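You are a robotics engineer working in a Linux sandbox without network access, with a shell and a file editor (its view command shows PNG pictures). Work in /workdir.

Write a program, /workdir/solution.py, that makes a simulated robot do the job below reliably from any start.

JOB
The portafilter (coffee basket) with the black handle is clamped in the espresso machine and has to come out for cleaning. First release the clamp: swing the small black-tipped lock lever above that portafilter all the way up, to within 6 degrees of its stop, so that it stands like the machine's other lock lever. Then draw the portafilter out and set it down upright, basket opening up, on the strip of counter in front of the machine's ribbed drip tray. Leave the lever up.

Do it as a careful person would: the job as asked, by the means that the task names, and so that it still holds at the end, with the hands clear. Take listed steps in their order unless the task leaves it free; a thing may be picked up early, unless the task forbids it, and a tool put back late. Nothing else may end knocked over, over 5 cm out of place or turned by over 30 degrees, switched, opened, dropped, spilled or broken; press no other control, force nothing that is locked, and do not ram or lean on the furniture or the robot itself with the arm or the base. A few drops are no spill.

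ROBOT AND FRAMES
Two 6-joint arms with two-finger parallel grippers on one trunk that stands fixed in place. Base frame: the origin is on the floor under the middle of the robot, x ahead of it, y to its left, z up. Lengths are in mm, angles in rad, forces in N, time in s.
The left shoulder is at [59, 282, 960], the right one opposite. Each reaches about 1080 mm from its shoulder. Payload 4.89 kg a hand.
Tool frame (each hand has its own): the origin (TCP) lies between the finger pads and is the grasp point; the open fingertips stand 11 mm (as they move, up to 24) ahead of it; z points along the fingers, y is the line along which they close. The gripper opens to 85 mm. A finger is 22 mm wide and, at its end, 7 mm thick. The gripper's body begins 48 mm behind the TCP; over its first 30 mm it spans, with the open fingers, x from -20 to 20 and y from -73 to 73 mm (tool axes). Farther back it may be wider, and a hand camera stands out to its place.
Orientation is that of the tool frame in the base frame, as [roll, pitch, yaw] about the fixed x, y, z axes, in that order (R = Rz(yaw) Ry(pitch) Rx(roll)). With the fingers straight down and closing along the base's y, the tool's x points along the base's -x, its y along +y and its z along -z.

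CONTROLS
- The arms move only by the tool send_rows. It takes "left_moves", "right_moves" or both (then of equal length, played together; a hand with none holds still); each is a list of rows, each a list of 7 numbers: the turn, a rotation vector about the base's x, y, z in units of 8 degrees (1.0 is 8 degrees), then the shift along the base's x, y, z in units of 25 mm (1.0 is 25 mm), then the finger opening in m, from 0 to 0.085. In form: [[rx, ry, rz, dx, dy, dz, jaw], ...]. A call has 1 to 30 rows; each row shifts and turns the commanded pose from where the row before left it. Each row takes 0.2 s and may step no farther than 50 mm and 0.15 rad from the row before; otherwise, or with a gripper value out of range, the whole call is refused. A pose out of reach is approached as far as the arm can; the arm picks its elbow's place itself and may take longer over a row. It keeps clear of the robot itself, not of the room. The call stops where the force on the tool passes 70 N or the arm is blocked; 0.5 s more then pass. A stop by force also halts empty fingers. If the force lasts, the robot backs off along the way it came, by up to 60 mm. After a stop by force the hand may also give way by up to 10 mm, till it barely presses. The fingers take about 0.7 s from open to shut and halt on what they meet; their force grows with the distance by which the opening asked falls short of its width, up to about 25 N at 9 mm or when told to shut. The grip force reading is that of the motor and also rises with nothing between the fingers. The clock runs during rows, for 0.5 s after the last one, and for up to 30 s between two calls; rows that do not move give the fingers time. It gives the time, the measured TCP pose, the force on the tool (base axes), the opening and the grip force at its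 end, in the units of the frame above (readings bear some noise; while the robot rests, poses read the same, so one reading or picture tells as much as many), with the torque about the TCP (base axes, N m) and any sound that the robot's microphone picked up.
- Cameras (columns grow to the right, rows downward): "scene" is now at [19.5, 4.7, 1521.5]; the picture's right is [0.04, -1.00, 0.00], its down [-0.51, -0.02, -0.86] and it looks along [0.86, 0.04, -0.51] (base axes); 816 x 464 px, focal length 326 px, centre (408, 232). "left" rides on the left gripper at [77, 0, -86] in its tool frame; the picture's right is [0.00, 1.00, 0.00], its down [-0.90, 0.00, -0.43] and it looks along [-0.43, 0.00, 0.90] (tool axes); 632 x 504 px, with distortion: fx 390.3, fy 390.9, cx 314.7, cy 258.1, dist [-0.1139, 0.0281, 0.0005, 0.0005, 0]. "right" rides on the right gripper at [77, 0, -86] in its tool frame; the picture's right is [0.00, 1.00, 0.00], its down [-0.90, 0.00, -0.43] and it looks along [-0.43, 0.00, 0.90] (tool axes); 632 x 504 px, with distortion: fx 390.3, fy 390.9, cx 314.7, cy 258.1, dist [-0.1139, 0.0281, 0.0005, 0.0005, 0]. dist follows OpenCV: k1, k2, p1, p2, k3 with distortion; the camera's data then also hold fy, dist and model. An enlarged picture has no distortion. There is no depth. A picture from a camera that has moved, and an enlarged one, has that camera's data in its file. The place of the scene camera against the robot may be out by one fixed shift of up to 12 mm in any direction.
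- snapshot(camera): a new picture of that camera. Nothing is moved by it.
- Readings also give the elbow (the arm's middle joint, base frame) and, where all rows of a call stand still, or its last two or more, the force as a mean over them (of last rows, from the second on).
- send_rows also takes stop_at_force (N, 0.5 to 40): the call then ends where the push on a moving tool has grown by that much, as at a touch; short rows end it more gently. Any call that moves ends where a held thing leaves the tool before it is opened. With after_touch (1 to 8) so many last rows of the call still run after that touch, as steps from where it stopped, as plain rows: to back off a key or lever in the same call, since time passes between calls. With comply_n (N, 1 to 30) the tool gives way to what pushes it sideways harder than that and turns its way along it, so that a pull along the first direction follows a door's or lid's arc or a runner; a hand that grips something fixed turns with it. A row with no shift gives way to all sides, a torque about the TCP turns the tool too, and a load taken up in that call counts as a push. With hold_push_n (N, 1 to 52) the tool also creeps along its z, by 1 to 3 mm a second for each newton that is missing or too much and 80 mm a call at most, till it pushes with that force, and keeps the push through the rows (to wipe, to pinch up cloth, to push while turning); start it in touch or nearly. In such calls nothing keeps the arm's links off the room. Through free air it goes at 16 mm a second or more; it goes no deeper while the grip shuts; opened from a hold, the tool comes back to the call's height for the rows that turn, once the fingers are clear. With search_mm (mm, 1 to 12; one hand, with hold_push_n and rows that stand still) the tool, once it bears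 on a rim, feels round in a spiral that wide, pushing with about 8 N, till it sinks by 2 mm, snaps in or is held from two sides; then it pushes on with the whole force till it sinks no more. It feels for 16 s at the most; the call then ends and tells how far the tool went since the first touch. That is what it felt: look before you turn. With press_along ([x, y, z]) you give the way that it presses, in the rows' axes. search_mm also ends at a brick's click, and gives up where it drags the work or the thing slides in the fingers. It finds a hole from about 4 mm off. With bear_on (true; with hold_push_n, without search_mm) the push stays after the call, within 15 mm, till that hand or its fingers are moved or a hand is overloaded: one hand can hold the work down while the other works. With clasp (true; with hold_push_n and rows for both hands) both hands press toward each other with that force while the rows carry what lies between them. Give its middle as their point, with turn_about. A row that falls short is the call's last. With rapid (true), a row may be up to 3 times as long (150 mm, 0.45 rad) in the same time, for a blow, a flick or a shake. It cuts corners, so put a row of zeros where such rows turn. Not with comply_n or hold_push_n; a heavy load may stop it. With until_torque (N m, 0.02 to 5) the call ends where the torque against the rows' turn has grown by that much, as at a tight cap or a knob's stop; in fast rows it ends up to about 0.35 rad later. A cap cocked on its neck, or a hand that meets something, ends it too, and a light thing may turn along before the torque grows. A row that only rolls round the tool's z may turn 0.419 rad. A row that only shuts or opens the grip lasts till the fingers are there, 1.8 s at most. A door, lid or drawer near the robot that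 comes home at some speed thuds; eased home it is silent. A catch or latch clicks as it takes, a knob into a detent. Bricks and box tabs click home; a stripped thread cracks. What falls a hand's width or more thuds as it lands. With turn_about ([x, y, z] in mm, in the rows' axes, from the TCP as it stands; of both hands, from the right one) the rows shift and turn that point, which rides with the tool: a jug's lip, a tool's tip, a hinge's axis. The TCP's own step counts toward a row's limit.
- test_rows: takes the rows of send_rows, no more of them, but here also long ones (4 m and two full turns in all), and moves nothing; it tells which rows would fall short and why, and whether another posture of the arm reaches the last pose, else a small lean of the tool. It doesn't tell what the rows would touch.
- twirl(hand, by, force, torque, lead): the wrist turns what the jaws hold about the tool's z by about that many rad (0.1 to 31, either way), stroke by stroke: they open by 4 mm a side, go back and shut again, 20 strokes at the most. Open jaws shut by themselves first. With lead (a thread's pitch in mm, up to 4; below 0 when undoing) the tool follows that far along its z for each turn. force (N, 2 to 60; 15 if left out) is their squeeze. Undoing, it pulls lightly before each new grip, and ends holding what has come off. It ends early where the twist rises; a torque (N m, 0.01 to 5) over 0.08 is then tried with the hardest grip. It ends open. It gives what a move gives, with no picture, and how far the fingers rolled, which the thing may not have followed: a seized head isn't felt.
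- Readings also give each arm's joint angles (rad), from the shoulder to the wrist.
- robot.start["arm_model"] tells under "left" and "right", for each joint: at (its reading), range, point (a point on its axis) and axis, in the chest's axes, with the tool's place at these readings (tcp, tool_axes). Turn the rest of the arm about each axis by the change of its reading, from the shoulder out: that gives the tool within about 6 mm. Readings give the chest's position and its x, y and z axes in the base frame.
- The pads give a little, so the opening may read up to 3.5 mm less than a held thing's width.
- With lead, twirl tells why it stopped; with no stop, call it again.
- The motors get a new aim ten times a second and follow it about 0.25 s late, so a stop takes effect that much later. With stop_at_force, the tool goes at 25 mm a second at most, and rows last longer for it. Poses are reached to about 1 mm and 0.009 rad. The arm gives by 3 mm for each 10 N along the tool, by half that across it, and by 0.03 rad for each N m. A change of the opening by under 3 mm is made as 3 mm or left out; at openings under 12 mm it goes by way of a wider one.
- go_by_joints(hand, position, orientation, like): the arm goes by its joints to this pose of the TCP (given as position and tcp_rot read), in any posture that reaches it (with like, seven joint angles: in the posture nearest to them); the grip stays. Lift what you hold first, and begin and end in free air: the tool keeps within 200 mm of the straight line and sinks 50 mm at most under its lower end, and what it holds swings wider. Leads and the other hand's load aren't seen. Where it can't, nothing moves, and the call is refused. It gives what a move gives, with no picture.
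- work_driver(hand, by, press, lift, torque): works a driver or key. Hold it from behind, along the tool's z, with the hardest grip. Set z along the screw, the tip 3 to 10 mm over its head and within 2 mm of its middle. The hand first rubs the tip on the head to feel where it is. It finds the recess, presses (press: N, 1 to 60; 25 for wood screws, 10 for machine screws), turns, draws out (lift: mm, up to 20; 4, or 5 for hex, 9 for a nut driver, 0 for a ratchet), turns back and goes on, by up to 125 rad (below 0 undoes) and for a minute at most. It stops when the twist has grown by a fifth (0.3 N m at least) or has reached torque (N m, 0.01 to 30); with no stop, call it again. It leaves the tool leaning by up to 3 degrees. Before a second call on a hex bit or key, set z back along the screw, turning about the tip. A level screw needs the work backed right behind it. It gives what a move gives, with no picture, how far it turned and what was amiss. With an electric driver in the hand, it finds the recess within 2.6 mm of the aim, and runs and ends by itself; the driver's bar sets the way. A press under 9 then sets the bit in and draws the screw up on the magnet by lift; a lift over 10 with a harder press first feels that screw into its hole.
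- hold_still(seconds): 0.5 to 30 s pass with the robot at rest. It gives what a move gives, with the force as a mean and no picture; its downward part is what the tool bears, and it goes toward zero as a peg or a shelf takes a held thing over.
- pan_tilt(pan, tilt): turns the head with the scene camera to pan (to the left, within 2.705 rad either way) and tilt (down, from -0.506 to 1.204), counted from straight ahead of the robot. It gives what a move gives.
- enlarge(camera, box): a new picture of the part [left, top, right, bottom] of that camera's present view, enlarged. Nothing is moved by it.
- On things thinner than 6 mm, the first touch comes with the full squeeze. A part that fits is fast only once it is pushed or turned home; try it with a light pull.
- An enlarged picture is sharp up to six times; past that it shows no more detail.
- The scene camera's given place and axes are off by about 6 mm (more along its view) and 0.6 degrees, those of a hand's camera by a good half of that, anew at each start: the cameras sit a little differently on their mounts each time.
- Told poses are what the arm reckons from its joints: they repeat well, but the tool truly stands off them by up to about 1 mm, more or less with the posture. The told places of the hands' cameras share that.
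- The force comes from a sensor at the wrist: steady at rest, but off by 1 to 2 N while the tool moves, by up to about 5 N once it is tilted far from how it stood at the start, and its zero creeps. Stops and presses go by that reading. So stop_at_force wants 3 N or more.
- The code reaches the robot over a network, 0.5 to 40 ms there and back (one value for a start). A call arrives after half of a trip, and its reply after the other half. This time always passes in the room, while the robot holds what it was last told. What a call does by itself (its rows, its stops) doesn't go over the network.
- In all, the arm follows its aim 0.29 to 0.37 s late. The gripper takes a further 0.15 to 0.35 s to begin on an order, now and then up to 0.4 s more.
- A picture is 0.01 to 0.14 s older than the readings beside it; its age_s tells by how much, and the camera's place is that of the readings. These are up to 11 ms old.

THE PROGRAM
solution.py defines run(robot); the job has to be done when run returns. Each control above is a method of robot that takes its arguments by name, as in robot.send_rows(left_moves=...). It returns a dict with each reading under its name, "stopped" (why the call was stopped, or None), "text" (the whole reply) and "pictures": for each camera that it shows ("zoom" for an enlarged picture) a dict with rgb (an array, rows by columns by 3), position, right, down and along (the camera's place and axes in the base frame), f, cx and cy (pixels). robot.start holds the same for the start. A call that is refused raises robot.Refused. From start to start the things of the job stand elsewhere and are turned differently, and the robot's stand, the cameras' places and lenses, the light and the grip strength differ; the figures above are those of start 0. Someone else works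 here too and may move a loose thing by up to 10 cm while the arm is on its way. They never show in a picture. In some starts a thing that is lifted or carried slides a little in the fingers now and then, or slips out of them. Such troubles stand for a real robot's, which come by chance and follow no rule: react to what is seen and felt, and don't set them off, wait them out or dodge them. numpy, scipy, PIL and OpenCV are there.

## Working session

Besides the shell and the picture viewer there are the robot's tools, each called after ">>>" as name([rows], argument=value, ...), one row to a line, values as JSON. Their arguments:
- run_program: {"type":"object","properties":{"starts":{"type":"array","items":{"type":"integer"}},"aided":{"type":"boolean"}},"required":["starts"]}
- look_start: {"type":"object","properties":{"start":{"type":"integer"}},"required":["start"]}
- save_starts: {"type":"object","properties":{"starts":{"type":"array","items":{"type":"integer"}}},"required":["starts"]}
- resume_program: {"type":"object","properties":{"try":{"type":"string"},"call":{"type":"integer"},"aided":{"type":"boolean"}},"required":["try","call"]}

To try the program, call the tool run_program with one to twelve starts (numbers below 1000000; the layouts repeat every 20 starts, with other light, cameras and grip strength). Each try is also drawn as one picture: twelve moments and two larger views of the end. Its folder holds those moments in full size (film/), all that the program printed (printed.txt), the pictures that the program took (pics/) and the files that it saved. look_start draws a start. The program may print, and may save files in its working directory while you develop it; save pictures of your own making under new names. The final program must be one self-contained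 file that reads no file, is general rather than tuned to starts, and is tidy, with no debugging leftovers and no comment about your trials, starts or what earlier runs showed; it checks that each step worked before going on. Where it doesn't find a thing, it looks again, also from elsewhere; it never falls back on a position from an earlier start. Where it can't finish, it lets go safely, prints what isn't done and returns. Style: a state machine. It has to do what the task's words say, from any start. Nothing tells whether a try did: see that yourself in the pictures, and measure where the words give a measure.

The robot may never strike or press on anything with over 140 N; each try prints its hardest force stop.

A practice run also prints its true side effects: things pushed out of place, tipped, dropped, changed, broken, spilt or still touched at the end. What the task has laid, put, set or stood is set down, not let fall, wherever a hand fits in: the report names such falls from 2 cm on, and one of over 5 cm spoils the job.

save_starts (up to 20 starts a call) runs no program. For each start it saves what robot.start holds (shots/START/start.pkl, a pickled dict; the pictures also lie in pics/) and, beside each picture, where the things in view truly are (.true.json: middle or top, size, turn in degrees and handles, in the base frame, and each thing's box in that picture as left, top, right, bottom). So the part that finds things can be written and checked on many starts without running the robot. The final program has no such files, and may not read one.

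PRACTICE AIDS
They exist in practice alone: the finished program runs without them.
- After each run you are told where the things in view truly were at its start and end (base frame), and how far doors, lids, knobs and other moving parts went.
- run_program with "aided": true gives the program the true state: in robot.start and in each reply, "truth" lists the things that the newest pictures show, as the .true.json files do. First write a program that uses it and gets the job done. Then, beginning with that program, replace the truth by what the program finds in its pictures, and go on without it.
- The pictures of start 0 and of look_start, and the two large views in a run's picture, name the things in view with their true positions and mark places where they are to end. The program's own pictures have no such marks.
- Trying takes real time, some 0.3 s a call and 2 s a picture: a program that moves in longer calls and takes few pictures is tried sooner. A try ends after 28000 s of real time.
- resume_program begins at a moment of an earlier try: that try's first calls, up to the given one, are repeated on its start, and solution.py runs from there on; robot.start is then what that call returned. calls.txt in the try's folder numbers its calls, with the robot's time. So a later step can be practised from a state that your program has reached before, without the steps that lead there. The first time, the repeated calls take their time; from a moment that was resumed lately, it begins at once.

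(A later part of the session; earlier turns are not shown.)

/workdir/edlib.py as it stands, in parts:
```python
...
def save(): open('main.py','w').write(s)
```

View /workdir/v/end031.png

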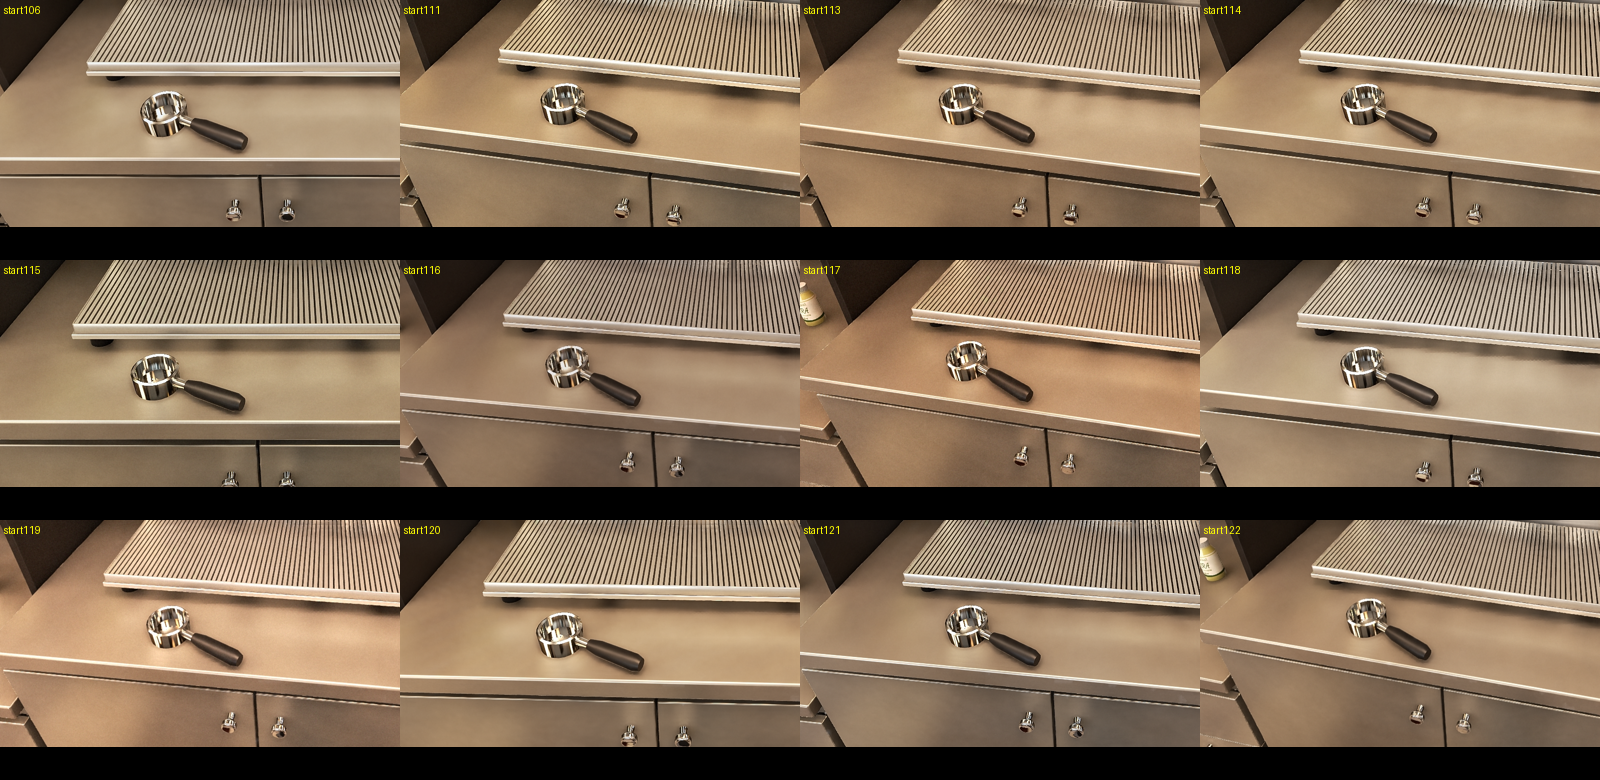

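>>> run_program(starts=[123,124,125,127,128,129,130,132])

```text
start 123: the program ran to its end; ended at 108 s after 54 calls; force stops 0; side effects: none; picture: runs/032_start123/film.png
truly, at the start (base frame, mm): right group lock lever middle [627.0, -15.0, 1287.0], turned to 55.0 degrees (shut 0.0, open 55.0); black portafilter middle [681.0, -15.0, 1187.0], turned -90.0 degrees; coffee station edge top [515.0, 130.0, 980.0], turned -90.0 degrees; steam wand middle [628.0, -170.0, 1370.0], slid to 0.0 (shut 0.0, open 105.0); left group lock lever middle [624.0, 235.0, 1336.0], turned to 0.0 degrees (shut 0.0, open 55.0); steam knob middle [665.0, -170.0, 1395.0], turned to 0.0 degrees (shut 0.0, open 90.0); right flush key middle [671.0, -48.0, 1390.0], slid to -0.0 (shut 0.0, open 4.0); right long key middle [671.0, -15.0, 1390.0], slid to -0.0 (shut 0.0, open 4.0); left flush key middle [671.0, 202.0, 1390.0], slid to -0.0 (shut 0.0, open 4.0); left long key middle [671.0, 235.0, 1390.0], slid to -0.0 (shut 0.0, open 4.0); right short key middle [671.0, 18.0, 1390.0], slid to -0.0 (shut 0.0, open 4.0); left short key middle [671.0, 268.0, 1390.0], slid to -0.0 (shut 0.0, open 4.0); espresso cup middle [749.0, -105.0, 1486.0], turned 180.0 degrees; hot water knob middle [666.0, 390.0, 1395.0], turned to 0.0 degrees (shut 0.0, open 90.0); espresso cup middle [749.0, -18.0, 1486.0], turned 180.0 degrees; cappuccino cup middle [749.0, 170.0, 1491.0], turned 180.0 degrees
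truly, at the end (base frame, mm): right group lock lever middle [624.0, -15.0, 1336.0], turned to 0.0 degrees (shut 0.0, open 55.0); black portafilter middle [501.0, 261.0, 997.0], turned -23.0 degrees; coffee station edge top [515.0, 130.0, 980.0], turned -90.0 degrees; steel milk jug middle [509.0, -226.0, 1030.0], turned 20.0 degrees; steam wand middle [628.0, -170.0, 1370.0], slid to 0.0 (shut 0.0, open 105.0); steam knob middle [665.0, -170.0, 1395.0], turned to 0.0 degrees (shut 0.0, open 90.0); right flush key middle [671.0, -48.0, 1390.0], slid to -0.0 (shut 0.0, open 4.0); grinder single dose key middle [735.0, -392.0, 1260.0], slid to -0.0 (shut 0.0, open 4.0); right long key middle [671.0, -15.0, 1390.0], slid to -0.0 (shut 0.0, open 4.0); right group piston middle [740.0, -15.0, 1234.0], slid to 0.0 (shut 0.0, open 28.0); grinder double dose key middle [735.0, -448.0, 1260.0], slid to -0.0 (shut 0.0, open 4.0); right short key middle [671.0, 18.0, 1390.0], slid to -0.0 (shut 0.0, open 4.0); hot water knob middle [666.0, 390.0, 1395.0], turned to 0.0 degrees (shut 0.0, open 90.0); left group lock lever middle [624.0, 235.0, 1336.0], turned to 0.0 degrees (shut 0.0, open 55.0); left short key middle [671.0, 268.0, 1390.0], slid to -0.0 (shut 0.0, open 4.0); espresso cup middle [749.0, -105.0, 1486.0], turned 180.0 degrees
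truly, parts that move: right group lock lever turns from 0 (shut) to 55 (open) degrees: 55 at the start, -0 to 55 on the way, 0 at the end; steam wand slides from 0 (shut) to 105 (open) mm: 0 at the start, 0 to 0 on the way, 0 at the end; left group lock lever turns from 0 (shut) to 55 (open) degrees: 0 at the start, 0 to 0 on the way, 0 at the end; steam knob turns from 0 (shut) to 90 (open) degrees: 0 at the start, 0 to 0 on the way, 0 at the end; right flush key slides from 0 (shut) to 4 (open) mm: -0 at the start, -0 to -0 on the way, -0 at the end; right long key slides from 0 (shut) to 4 (open) mm: -0 at the start, -0 to -0 on the way, -0 at the end; left flush key slides from 0 (shut) to 4 (open) mm: -0 at the start, -0 to -0 on the way, -0 at the end; left long key slides from 0 (shut) to 4 (open) mm: -0 at the start, -0 to -0 on the way, -0 at the end

start 124: the program ran to its end; ended at 109 s after 54 calls; force stops 0; side effects: none; picture: runs/032_start124/film.png
truly, at the start (base frame, mm): right group lock lever middle [627.0, -15.0, 1287.0], turned to 55.0 degrees (shut 0.0, open 55.0); black portafilter middle [681.0, -15.0, 1187.0], turned -90.0 degrees; coffee station edge top [515.0, 130.0, 980.0], turned -90.0 degrees; steam wand middle [628.0, -170.0, 1370.0], slid to 0.0 (shut 0.0, open 105.0); steam knob middle [665.0, -170.0, 1395.0], turned to 0.0 degrees (shut 0.0, open 90.0); left group lock lever middle [624.0, 235.0, 1336.0], turned to 0.0 degrees (shut 0.0, open 55.0); right flush key middle [671.0, -48.0, 1390.0], slid to -0.0 (shut 0.0, open 4.0); right long key middle [671.0, -15.0, 1390.0], slid to -0.0 (shut 0.0, open 4.0); right short key middle [671.0, 18.0, 1390.0], slid to -0.0 (shut 0.0, open 4.0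); left flush key middle [671.0, 202.0, 1390.0], slid to -0.0 (shut 0.0, open 4.0); left short key middle [671.0, 268.0, 1390.0], slid to -0.0 (shut 0.0, open 4.0); espresso cup middle [749.0, -105.0, 1486.0], turned -180.0 degrees; hot water knob middle [665.0, 390.0, 1395.0], turned to 0.0 degrees (shut 0.0, open 90.0); espresso cup middle [749.0, -18.0, 1486.0], turned -180.0 degrees; cappuccino cup middle [749.0, 170.0, 1491.0], turned -180.0 degrees; espresso cup middle [749.0, 69.0, 1486.0], turned -180.0 degrees
truly, at the end (base frame, mm): right group lock lever middle [624.0, -15.0, 1336.0], turned to 0.0 degrees (shut 0.0, open 55.0); black portafilter middle [502.0, 261.0, 997.0], turned -24.0 degrees; coffee station edge top [515.0, 130.0, 980.0], turned -90.0 degrees; steel milk jug middle [509.0, -226.0, 1030.0], turned 20.0 degrees; steam wand middle [628.0, -170.0, 1370.0], slid to 0.0 (shut 0.0, open 105.0); steam knob middle [665.0, -170.0, 1395.0], turned to 0.0 degrees (shut 0.0, open 90.0); right flush key middle [671.0, -48.0, 1390.0], slid to -0.0 (shut 0.0, open 4.0); grinder single dose key middle [735.0, -392.0, 1260.0], slid to -0.0 (shut 0.0, open 4.0); right long key middle [671.0, -15.0, 1390.0], slid to -0.0 (shut 0.0, open 4.0); wooden portafilter middle [620.0, -446.0, 997.0], turned -15.0 degrees; right group piston middle [740.0, -15.0, 1234.0], slid to 0.0 (shut 0.0, open 28.0); right short key middle [671.0, 18.0, 1390.0], slid to -0.0 (shut 0.0, open 4.0); grinder double dose key middle [735.0, -448.0, 1260.0], slid to -0.0 (shut 0.0, open 4.0); hot water knob middle [665.0, 390.0, 1395.0], turned to 0.0 degrees (shut 0.0, open 90.0); left group lock lever middle [624.0, 235.0, 1336.0], turned to 0.0 degrees (shut 0.0, open 55.0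); left short key middle [671.0, 268.0, 1390.0], slid to -0.0 (shut 0.0, open 4.0)
truly, parts that move: right group lock lever turns from 0 (shut) to 55 (open) degrees: 55 at the start, -0 to 55 on the way, 0 at the end; steam wand slides from 0 (shut) to 105 (open) mm: 0 at the start, 0 to 0 on the way, 0 at the end; steam knob turns from 0 (shut) to 90 (open) degrees: 0 at the start, 0 to 0 on the way, 0 at the end; left group lock lever turns from 0 (shut) to 55 (open) degrees: 0 at the start, 0 to 0 on the way, 0 at the end; right flush key slides from 0 (shut) to 4 (open) mm: -0 at the start, -0 to -0 on the way, -0 at the end; right long key slides from 0 (shut) to 4 (open) mm: -0 at the start, -0 to -0 on the way, -0 at the end; right short key slides from 0 (shut) to 4 (open) mm: -0 at the start, -0 to -0 on the way, -0 at the end; left flush key slides from 0 (shut) to 4 (open) mm: -0 at the start, -0 to -0 on the way, -0 at the end

start 125: the program ran to its end; ended at 108 s after 55 calls; force stops 0; side effects: none; picture: runs/032_start125/film.png
truly, at the start (base frame, mm): right group lock lever middle [627.0, -15.0, 1287.0], turned to 55.0 degrees (shut 0.0, open 55.0); black portafilter middle [681.0, -15.0, 1187.0], turned -90.0 degrees; coffee station edge top [515.0, 130.0, 980.0], turned -90.0 degrees; steam wand middle [628.0, -170.0, 1370.0], slid to 0.0 (shut 0.0, open 105.0); steam knob middle [665.0, -170.0, 1395.0], turned to 0.0 degrees (shut 0.0, open 90.0); left group lock lever middle [624.0, 235.0, 1336.0], turned to 0.0 degrees (shut 0.0, open 55.0); right flush key middle [671.0, -48.0, 1390.0], slid to -0.0 (shut 0.0, open 4.0); right long key middle [671.0, -15.0, 1390.0], slid to -0.0 (shut 0.0, open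 4.0); left flush key middle [671.0, 202.0, 1390.0], slid to -0.0 (shut 0.0, open 4.0); right short key middle [671.0, 18.0, 1390.0], slid to -0.0 (shut 0.0, open 4.0); left long key middle [671.0, 235.0, 1390.0], slid to -0.0 (shut 0.0, open 4.0); left short key middle [671.0, 268.0, 1390.0], slid to -0.0 (shut 0.0, open 4.0); espresso cup middle [749.0, -105.0, 1486.0], turned 180.0 degrees; hot water knob middle [666.0, 390.0, 1395.0], turned to 0.0 degrees (shut 0.0, open 90.0); espresso cup middle [749.0, -18.0, 1486.0], turned 180.0 degrees; cappuccino cup middle [749.0, 170.0, 1491.0], turned 180.0 degrees
truly, at the end (base frame, mm): right group lock lever middle [624.0, -15.0, 1336.0], turned to 0.0 degrees (shut 0.0, open 55.0); black portafilter middle [503.0, 260.0, 997.0], turned -24.0 degrees; coffee station edge top [515.0, 130.0, 980.0], turned -90.0 degrees; steel milk jug middle [509.0, -226.0, 1030.0], turned 20.0 degrees; steam wand middle [628.0, -170.0, 1370.0], slid to 0.0 (shut 0.0, open 105.0); steam knob middle [665.0, -170.0, 1395.0], turned to 0.0 degrees (shut 0.0, open 90.0); right flush key middle [671.0, -48.0, 1390.0], slid to -0.0 (shut 0.0, open 4.0); grinder single dose key middle [735.0, -392.0, 1260.0], slid to -0.0 (shut 0.0, open 4.0); right long key middle [671.0, -15.0, 1390.0], slid to -0.0 (shut 0.0, open 4.0); right group piston middle [740.0, -15.0, 1234.0], slid to 0.0 (shut 0.0, open 28.0); right short key middle [671.0, 18.0, 1390.0], slid to -0.0 (shut 0.0, open 4.0); grinder double dose key middle [735.0, -448.0, 1260.0], slid to -0.0 (shut 0.0, open 4.0); hot water knob middle [666.0, 390.0, 1395.0], turned to 0.0 degrees (shut 0.0, open 90.0); left group lock lever middle [624.0, 235.0, 1336.0], turned to 0.0 degrees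 (shut 0.0, open 55.0); left short key middle [671.0, 268.0, 1390.0], slid to -0.0 (shut 0.0, open 4.0); espresso cup middle [749.0, -105.0, 1486.0], turned 180.0 degrees
truly, parts that move: right group lock lever turns from 0 (shut) to 55 (open) degrees: 55 at the start, -0 to 55 on the way, 0 at the end; steam wand slides from 0 (shut) to 105 (open) mm: 0 at the start, 0 to 0 on the way, 0 at the end; steam knob turns from 0 (shut) to 90 (open) degrees: 0 at the start, 0 to 0 on the way, 0 at the end; left group lock lever turns from 0 (shut) to 55 (open) degrees: 0 at the start, 0 to 0 on the way, 0 at the end; right flush key slides from 0 (shut) to 4 (open) mm: -0 at the start, -0 to -0 on the way, -0 at the end; right long key slides from 0 (shut) to 4 (open) mm: -0 at the start, -0 to -0 on the way, -0 at the end; left flush key slides from 0 (shut) to 4 (open) mm: -0 at the start, -0 to -0 on the way, -0 at the end; right short key slides from 0 (shut) to 4 (open) mm: -0 at the start, -0 to -0 on the way, -0 at the end

start 127: the program ran to its end; ended at 111 s after 55 calls; force stops 0; side effects: none; picture: runs/032_start127/film.png
truly, at the start (base frame, mm): right group lock lever middle [627.0, -65.0, 1287.0], turned to 55.0 degrees (shut 0.0, open 55.0); black portafilter middle [681.0, -65.0, 1187.0], turned -90.0 degrees; coffee station edge top [515.0, 80.0, 980.0], turned -90.0 degrees; left group lock lever middle [624.0, 185.0, 1336.0], turned to 0.0 degrees (shut 0.0, open 55.0); steam wand middle [628.0, -220.0, 1370.0], slid to 0.0 (shut 0.0, open 105.0); left flush key middle [671.0, 152.0, 1390.0], slid to -0.0 (shut 0.0, open 4.0); left long key middle [671.0, 185.0, 1390.0], slid to -0.0 (shut 0.0, open 4.0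); left short key middle [671.0, 218.0, 1390.0], slid to -0.0 (shut 0.0, open 4.0); steam knob middle [665.0, -220.0, 1395.0], turned to 0.0 degrees (shut 0.0, open 90.0); right flush key middle [671.0, -98.0, 1390.0], slid to -0.0 (shut 0.0, open 4.0); right long key middle [671.0, -65.0, 1390.0], slid to -0.0 (shut 0.0, open 4.0); hot water knob middle [666.0, 340.0, 1395.0], turned to 0.0 degrees (shut 0.0, open 90.0); right short key middle [671.0, -32.0, 1390.0], slid to -0.0 (shut 0.0, open 4.0); cappuccino cup middle [749.0, 120.0, 1491.0], turned 180.0 degrees; cappuccino cup middle [749.0, 235.0, 1491.0], turned 180.0 degrees; espresso cup middle [749.0, -155.0, 1486.0], turned 180.0 degrees
truly, at the end (base frame, mm): right group lock lever middle [624.0, -65.0, 1336.0], turned to 0.0 degrees (shut 0.0, open 55.0); black portafilter middle [504.0, 213.0, 997.0], turned -24.0 degrees; coffee station edge top [515.0, 80.0, 980.0], turned -90.0 degrees; steel milk jug middle [509.0, -276.0, 1030.0], turned 20.0 degrees; steam wand middle [628.0, -220.0, 1370.0], slid to 0.0 (shut 0.0, open 105.0); steam knob middle [665.0, -220.0, 1395.0], turned to 0.0 degrees (shut 0.0, open 90.0); right flush key middle [671.0, -98.0, 1390.0], slid to -0.0 (shut 0.0, open 4.0); wooden portafilter middle [620.0, -458.0, 997.0], turned -15.0 degrees; right long key middle [671.0, -65.0, 1390.0], slid to -0.0 (shut 0.0, open 4.0); right group piston middle [740.0, -65.0, 1234.0], slid to 0.0 (shut 0.0, open 28.0); right short key middle [671.0, -32.0, 1390.0], slid to -0.0 (shut 0.0, open 4.0); grinder double dose key middle [735.0, -498.0, 1260.0], slid to -0.0 (shut 0.0, open 4.0); hot water knob middle [666.0, 340.0, 1395.0], turned to 0.0 degrees (shut 0.0, open 90.0);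 left group lock lever middle [624.0, 185.0, 1336.0], turned to 0.0 degrees (shut 0.0, open 55.0); espresso cup middle [749.0, -155.0, 1486.0], turned 180.0 degrees; bean hopper gate middle [789.0, -470.0, 1376.0], slid to 35.0 (shut 0.0, open 35.0)
truly, parts that move: right group lock lever turns from 0 (shut) to 55 (open) degrees: 55 at the start, -0 to 55 on the way, 0 at the end; left group lock lever turns from 0 (shut) to 55 (open) degrees: 0 at the start, 0 to 0 on the way, 0 at the end; steam wand slides from 0 (shut) to 105 (open) mm: 0 at the start, 0 to 0 on the way, 0 at the end; left flush key slides from 0 (shut) to 4 (open) mm: -0 at the start, -0 to -0 on the way, -0 at the end; left long key slides from 0 (shut) to 4 (open) mm: -0 at the start, -0 to -0 on the way, -0 at the end; left short key slides from 0 (shut) to 4 (open) mm: -0 at the start, -0 to -0 on the way, -0 at the end; steam knob turns from 0 (shut) to 90 (open) degrees: 0 at the start, 0 to 0 on the way, 0 at the end; right flush key slides from 0 (shut) to 4 (open) mm: -0 at the start, -0 to -0 on the way, -0 at the end

start 128: the program ran to its end; ended at 110 s after 54 calls; force stops 0; side effects: none; picture: runs/032_start128/film.png
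truly, at the start (base frame, mm): right group lock lever middle [627.0, -65.0, 1287.0], turned to 55.0 degrees (shut 0.0, open 55.0); black portafilter middle [681.0, -65.0, 1187.0], turned -90.0 degrees; coffee station edge top [515.0, 80.0, 980.0], turned -90.0 degrees; left group lock lever middle [624.0, 185.0, 1336.0], turned to 0.0 degrees (shut 0.0, open 55.0); steam wand middle [628.0, -220.0, 1370.0], slid to 0.0 (shut 0.0, open 105.0); left flush key middle [671.0, 152.0, 1390.0], slid to -0.0 (shut 0.0, open 4.0); left long key middle [671.0, 185.0, 1390.0], slid to -0.0 (shut 0.0, open 4.0); left short key middle [671.0, 218.0, 1390.0], slid to -0.0 (shut 0.0, open 4.0); right short key middle [671.0, -32.0, 1390.0], slid to -0.0 (shut 0.0, open 4.0); steam knob middle [665.0, -220.0, 1395.0], turned to 0.0 degrees (shut 0.0, open 90.0); right long key middle [671.0, -65.0, 1390.0], slid to -0.0 (shut 0.0, open 4.0); right flush key middle [671.0, -98.0, 1390.0], slid to -0.0 (shut 0.0, open 4.0); hot water knob middle [666.0, 340.0, 1395.0], turned to 0.0 degrees (shut 0.0, open 90.0); cappuccino cup middle [749.0, 120.0, 1491.0], turned 180.0 degrees; espresso cup middle [749.0, 19.0, 1486.0], turned 180.0 degrees; cappuccino cup middle [749.0, 235.0, 1491.0], turned 180.0 degrees
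truly, at the end (base frame, mm): right group lock lever middle [624.0, -65.0, 1336.0], turned to 0.0 degrees (shut 0.0, open 55.0); black portafilter middle [503.0, 211.0, 997.0], turned -24.0 degrees; coffee station edge top [515.0, 80.0, 980.0], turned -90.0 degrees; steel milk jug middle [509.0, -276.0, 1030.0], turned 20.0 degrees; steam wand middle [628.0, -220.0, 1370.0], slid to 0.0 (shut 0.0, open 105.0); steam knob middle [665.0, -220.0, 1395.0], turned to 0.0 degrees (shut 0.0, open 90.0); right flush key middle [671.0, -98.0, 1390.0], slid to -0.0 (shut 0.0, open 4.0); wooden portafilter middle [620.0, -460.0, 997.0], turned -15.0 degrees; grinder single dose key middle [735.0, -442.0, 1260.0], slid to -0.0 (shut 0.0, open 4.0); right long key middle [671.0, -65.0, 1390.0], slid to -0.0 (shut 0.0, open 4.0); right group piston middle [740.0, -65.0, 1234.0], slid to 0.0 (shut 0.0, open 28.0); right short key middle [671.0, -32.0, 1390.0], slid to -0.0 (shut 0.0, open 4.0); grinder double dose key middle [735.0, -498.0, 1260.0], slid to -0.0 (shut 0.0, open 4.0); hot water knob middle [666.0, 340.0, 1395.0], turned to 0.0 degrees (shut 0.0, open 90.0); left group lock lever middle [624.0, 185.0, 1336.0], turned to 0.0 degrees (shut 0.0, open 55.0); espresso cup middle [749.0, -155.0, 1486.0], turned 180.0 degrees
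truly, parts that move: right group lock lever turns from 0 (shut) to 55 (open) degrees: 55 at the start, -0 to 55 on the way, 0 at the end; left group lock lever turns from 0 (shut) to 55 (open) degrees: 0 at the start, 0 to 0 on the way, 0 at the end; steam wand slides from 0 (shut) to 105 (open) mm: 0 at the start, 0 to 0 on the way, 0 at the end; left flush key slides from 0 (shut) to 4 (open) mm: -0 at the start, -0 to -0 on the way, -0 at the end; left long key slides from 0 (shut) to 4 (open) mm: -0 at the start, -0 to -0 on the way, -0 at the end; left short key slides from 0 (shut) to 4 (open) mm: -0 at the start, -0 to -0 on the way, -0 at the end; right short key slides from 0 (shut) to 4 (open) mm: -0 at the start, -0 to -0 on the way, -0 at the end; steam knob turns from 0 (shut) to 90 (open) degrees: 0 at the start, 0 to 0 on the way, 0 at the end

start 129: the program ran to its end; ended at 110 s after 54 calls; force stops 0; side effects: none; picture: runs/032_start129/film.png
truly, at the start (base frame, mm): right group lock lever middle [577.0, -65.0, 1287.0], turned to 55.0 degrees (shut 0.0, open 55.0); black portafilter middle [631.0, -65.0, 1187.0], turned -90.0 degrees; coffee station edge top [465.0, 80.0, 980.0], turned -90.0 degrees; left group lock lever middle [574.0, 185.0, 1336.0], turned to 0.0 degrees (shut 0.0, open 55.0); steam wand middle [578.0, -220.0, 1370.0], slid to 0.0 (shut 0.0, open 105.0); left flush key middle [621.0, 152.0, 1390.0], slid to -0.0 (shut 0.0, open 4.0); left long key middle [621.0, 185.0, 1390.0], slid to -0.0 (shut 0.0, open 4.0); steam knob middle [615.0, -220.0, 1395.0], turned to 0.0 degrees (shut 0.0, open 90.0); right flush key middle [621.0, -98.0, 1390.0], slid to -0.0 (shut 0.0, open 4.0);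 left short key middle [621.0, 218.0, 1390.0], slid to -0.0 (shut 0.0, open 4.0); right long key middle [621.0, -65.0, 1390.0], slid to -0.0 (shut 0.0, open 4.0); right short key middle [621.0, -32.0, 1390.0], slid to -0.0 (shut 0.0, open 4.0); hot water knob middle [616.0, 340.0, 1395.0], turned to 0.0 degrees (shut 0.0, open 90.0); cappuccino cup middle [699.0, 120.0, 1491.0], turned 180.0 degrees; espresso cup middle [699.0, -155.0, 1486.0], turned 180.0 degrees; espresso cup middle [699.0, -68.0, 1486.0], turned 180.0 degrees
truly, at the end (base frame, mm): right group lock lever middle [574.0, -65.0, 1336.0], turned to 0.0 degrees (shut 0.0, open 55.0); black portafilter middle [453.0, 211.0, 997.0], turned -24.0 degrees; coffee station edge top [465.0, 80.0, 980.0], turned -90.0 degrees; steel milk jug middle [459.0, -276.0, 1030.0], turned 20.0 degrees; steam wand middle [578.0, -220.0, 1370.0], slid to 0.0 (shut 0.0, open 105.0); steam knob middle [615.0, -220.0, 1395.0], turned to 0.0 degrees (shut 0.0, open 90.0); right flush key middle [621.0, -98.0, 1390.0], slid to -0.0 (shut 0.0, open 4.0); grinder single dose key middle [685.0, -442.0, 1260.0], slid to -0.0 (shut 0.0, open 4.0); hot water knob middle [616.0, 340.0, 1395.0], turned to 0.0 degrees (shut 0.0, open 90.0); right long key middle [621.0, -65.0, 1390.0], slid to -0.0 (shut 0.0, open 4.0); right group piston middle [690.0, -65.0, 1234.0], slid to 0.0 (shut 0.0, open 28.0); right short key middle [621.0, -32.0, 1390.0], slid to -0.0 (shut 0.0, open 4.0); grinder double dose key middle [685.0, -498.0, 1260.0], slid to -0.0 (shut 0.0, open 4.0); left group lock lever middle [574.0, 185.0, 1336.0], turned to 0.0 degrees (shut 0.0, open 55.0); left short key middle [621.0, 218.0, 1390.0], slid to -0.0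 (shut 0.0, open 4.0); left long key middle [621.0, 185.0, 1390.0], slid to -0.0 (shut 0.0, open 4.0)
truly, parts that move: right group lock lever turns from 0 (shut) to 55 (open) degrees: 55 at the start, -0 to 55 on the way, 0 at the end; left group lock lever turns from 0 (shut) to 55 (open) degrees: 0 at the start, 0 to 0 on the way, 0 at the end; steam wand slides from 0 (shut) to 105 (open) mm: 0 at the start, 0 to 0 on the way, 0 at the end; left flush key slides from 0 (shut) to 4 (open) mm: -0 at the start, -0 to -0 on the way, -0 at the end; left long key slides from 0 (shut) to 4 (open) mm: -0 at the start, -0 to -0 on the way, -0 at the end; steam knob turns from 0 (shut) to 90 (open) degrees: 0 at the start, 0 to 0 on the way, 0 at the end; right flush key slides from 0 (shut) to 4 (open) mm: -0 at the start, -0 to -0 on the way, -0 at the end; left short key slides from 0 (shut) to 4 (open) mm: -0 at the start, -0 to -0 on the way, -0 at the end

start 130: the program ran to its end; ended at 107 s after 54 calls; force stops 0; side effects: none; picture: runs/032_start130/film.png
truly, at the start (base frame, mm): right group lock lever middle [577.0, -15.0, 1287.0], turned to 55.0 degrees (shut 0.0, open 55.0); black portafilter middle [631.0, -15.0, 1187.0], turned -90.0 degrees; coffee station edge top [465.0, 130.0, 980.0], turned -90.0 degrees; steam wand middle [578.0, -170.0, 1370.0], slid to 0.0 (shut 0.0, open 105.0); steam knob middle [615.0, -170.0, 1395.0], turned to 0.0 degrees (shut 0.0, open 90.0); left group lock lever middle [574.0, 235.0, 1336.0], turned to 0.0 degrees (shut 0.0, open 55.0); right flush key middle [621.0, -48.0, 1390.0], slid to -0.0 (shut 0.0, open 4.0); left flush key middle [621.0, 202.0, 1390.0], slid to -0.0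 (shut 0.0, open 4.0); left long key middle [621.0, 235.0, 1390.0], slid to -0.0 (shut 0.0, open 4.0); right long key middle [621.0, -15.0, 1390.0], slid to -0.0 (shut 0.0, open 4.0); left short key middle [621.0, 268.0, 1390.0], slid to -0.0 (shut 0.0, open 4.0); right short key middle [621.0, 18.0, 1390.0], slid to -0.0 (shut 0.0, open 4.0); espresso cup middle [699.0, -105.0, 1486.0], turned 180.0 degrees; cappuccino cup middle [699.0, 170.0, 1491.0], turned 180.0 degrees; espresso cup middle [699.0, 69.0, 1486.0], turned 180.0 degrees; espresso cup middle [699.0, -18.0, 1486.0], turned 180.0 degrees
truly, at the end (base frame, mm): right group lock lever middle [574.0, -15.0, 1336.0], turned to 0.0 degrees (shut 0.0, open 55.0); black portafilter middle [452.0, 260.0, 997.0], turned -24.0 degrees; coffee station edge top [465.0, 130.0, 980.0], turned -90.0 degrees; steel milk jug middle [459.0, -226.0, 1030.0], turned 20.0 degrees; steam wand middle [578.0, -170.0, 1370.0], slid to 0.0 (shut 0.0, open 105.0); steam knob middle [615.0, -170.0, 1395.0], turned to 0.0 degrees (shut 0.0, open 90.0); right flush key middle [621.0, -48.0, 1390.0], slid to -0.0 (shut 0.0, open 4.0); grinder single dose key middle [685.0, -392.0, 1260.0], slid to -0.0 (shut 0.0, open 4.0); hot water knob middle [616.0, 390.0, 1395.0], turned to 0.0 degrees (shut 0.0, open 90.0); right long key middle [621.0, -15.0, 1390.0], slid to -0.0 (shut 0.0, open 4.0); left group lock lever middle [574.0, 235.0, 1336.0], turned to 0.0 degrees (shut 0.0, open 55.0); right group piston middle [690.0, -15.0, 1234.0], slid to 0.0 (shut 0.0, open 28.0); wooden portafilter middle [570.0, -471.0, 997.0], turned -15.0 degrees; right short key middle [621.0, 18.0, 1390.0], slid to -0.0 (shut 0.0, open 4.0);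 grinder double dose key middle [685.0, -448.0, 1260.0], slid to -0.0 (shut 0.0, open 4.0); left short key middle [621.0, 268.0, 1390.0], slid to -0.0 (shut 0.0, open 4.0)
truly, parts that move: right group lock lever turns from 0 (shut) to 55 (open) degrees: 55 at the start, -0 to 55 on the way, 0 at the end; steam wand slides from 0 (shut) to 105 (open) mm: 0 at the start, 0 to 0 on the way, 0 at the end; steam knob turns from 0 (shut) to 90 (open) degrees: 0 at the start, 0 to 0 on the way, 0 at the end; left group lock lever turns from 0 (shut) to 55 (open) degrees: 0 at the start, 0 to 0 on the way, 0 at the end; right flush key slides from 0 (shut) to 4 (open) mm: -0 at the start, -0 to -0 on the way, -0 at the end; left flush key slides from 0 (shut) to 4 (open) mm: -0 at the start, -0 to -0 on the way, -0 at the end; left long key slides from 0 (shut) to 4 (open) mm: -0 at the start, -0 to -0 on the way, -0 at the end; right long key slides from 0 (shut) to 4 (open) mm: -0 at the start, -0 to -0 on the way, -0 at the end

start 132: the program ran to its end; ended at 106 s after 54 calls; force stops 0; side effects: none; picture: runs/032_start132/film.png
truly, at the start (base frame, mm): right group lock lever middle [627.0, -65.0, 1287.0], turned to 55.0 degrees (shut 0.0, open 55.0); black portafilter middle [681.0, -65.0, 1187.0], turned -90.0 degrees; coffee station edge top [515.0, 80.0, 980.0], turned -90.0 degrees; left group lock lever middle [624.0, 185.0, 1336.0], turned to 0.0 degrees (shut 0.0, open 55.0); steam wand middle [628.0, -220.0, 1370.0], slid to 0.0 (shut 0.0, open 105.0); left flush key middle [671.0, 152.0, 1390.0], slid to -0.0 (shut 0.0, open 4.0); left long key middle [671.0, 185.0, 1390.0], slid to -0.0 (shut 0.0, open 4.0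); left short key middle [671.0, 218.0, 1390.0], slid to -0.0 (shut 0.0, open 4.0); steam knob middle [665.0, -220.0, 1395.0], turned to 0.0 degrees (shut 0.0, open 90.0); right short key middle [671.0, -32.0, 1390.0], slid to -0.0 (shut 0.0, open 4.0); right flush key middle [671.0, -98.0, 1390.0], slid to -0.0 (shut 0.0, open 4.0); right long key middle [671.0, -65.0, 1390.0], slid to -0.0 (shut 0.0, open 4.0); hot water knob middle [666.0, 340.0, 1395.0], turned to 0.0 degrees (shut 0.0, open 90.0); cappuccino cup middle [749.0, 120.0, 1491.0], turned 180.0 degrees; cappuccino cup middle [749.0, 235.0, 1491.0], turned 180.0 degrees; espresso cup middle [749.0, 19.0, 1486.0], turned 180.0 degrees
truly, at the end (base frame, mm): right group lock lever middle [624.0, -65.0, 1336.0], turned to 0.0 degrees (shut 0.0, open 55.0); black portafilter middle [504.0, 212.0, 997.0], turned -24.0 degrees; coffee station edge top [515.0, 80.0, 980.0], turned -90.0 degrees; steel milk jug middle [509.0, -276.0, 1030.0], turned 20.0 degrees; steam wand middle [628.0, -220.0, 1370.0], slid to 0.0 (shut 0.0, open 105.0); steam knob middle [665.0, -220.0, 1395.0], turned to 0.0 degrees (shut 0.0, open 90.0); wooden portafilter middle [620.0, -446.0, 997.0], turned -15.0 degrees; right flush key middle [671.0, -98.0, 1390.0], slid to -0.0 (shut 0.0, open 4.0); grinder single dose key middle [735.0, -442.0, 1260.0], slid to -0.0 (shut 0.0, open 4.0); right long key middle [671.0, -65.0, 1390.0], slid to -0.0 (shut 0.0, open 4.0); right group piston middle [740.0, -65.0, 1234.0], slid to 0.0 (shut 0.0, open 28.0); right short key middle [671.0, -32.0, 1390.0], slid to -0.0 (shut 0.0, open 4.0); grinder double dose key middle [735.0, -498.0, 1260.0], slid to -0.0 (shut 0.0, open 4.0); hot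 water knob middle [666.0, 340.0, 1395.0], turned to 0.0 degrees (shut 0.0, open 90.0); left group lock lever middle [624.0, 185.0, 1336.0], turned to 0.0 degrees (shut 0.0, open 55.0); espresso cup middle [749.0, -155.0, 1486.0], turned 180.0 degrees
truly, parts that move: right group lock lever turns from 0 (shut) to 55 (open) degrees: 55 at the start, -0 to 55 on the way, 0 at the end; left group lock lever turns from 0 (shut) to 55 (open) degrees: 0 at the start, 0 to 0 on the way, 0 at the end; steam wand slides from 0 (shut) to 105 (open) mm: 0 at the start, 0 to 0 on the way, 0 at the end; left flush key slides from 0 (shut) to 4 (open) mm: -0 at the start, -0 to -0 on the way, -0 at the end; left long key slides from 0 (shut) to 4 (open) mm: -0 at the start, -0 to -0 on the way, -0 at the end; left short key slides from 0 (shut) to 4 (open) mm: -0 at the start, -0 to -0 on the way, -0 at the end; steam knob turns from 0 (shut) to 90 (open) degrees: 0 at the start, 0 to 0 on the way, 0 at the end; right short key slides from 0 (shut) to 4 (open) mm: -0 at the start, -0 to -0 on the way, -0 at the end
```

```bash
cd /workdir && python3 - <<'EOF'
import glob
from PIL import Image,ImageDraw
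W,H=320,190
m=Image.new('RGB',(4*W,2*H))
for i,d in enumerate(sorted(glob.glob('runs/032_*'))):
    im=Image.open(sorted(glob.glob(d+'/pics/*.png'))[-1]).convert('RGB'); im.thumbnail((W,H))
    ImageDraw.Draw(im).text((4,4),d[-8:],fill='yellow'); m.paste(im,(i%4*W,i//4*H))
m.save('v/end032.png')
EOF
cat runs/032_*/printed.txt; cmp solution.py runs/032_start132/solution.py && echo same
```

```text
same
```

View /workdir/v/end032.png

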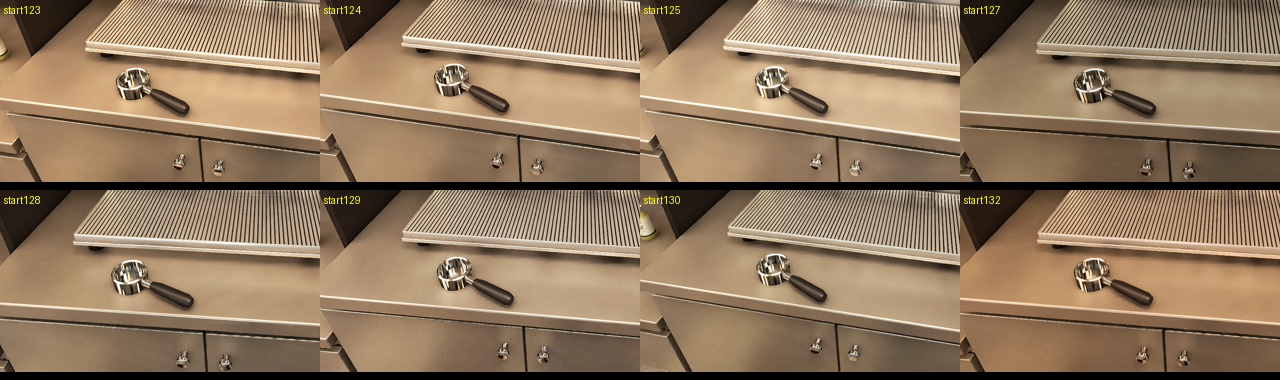

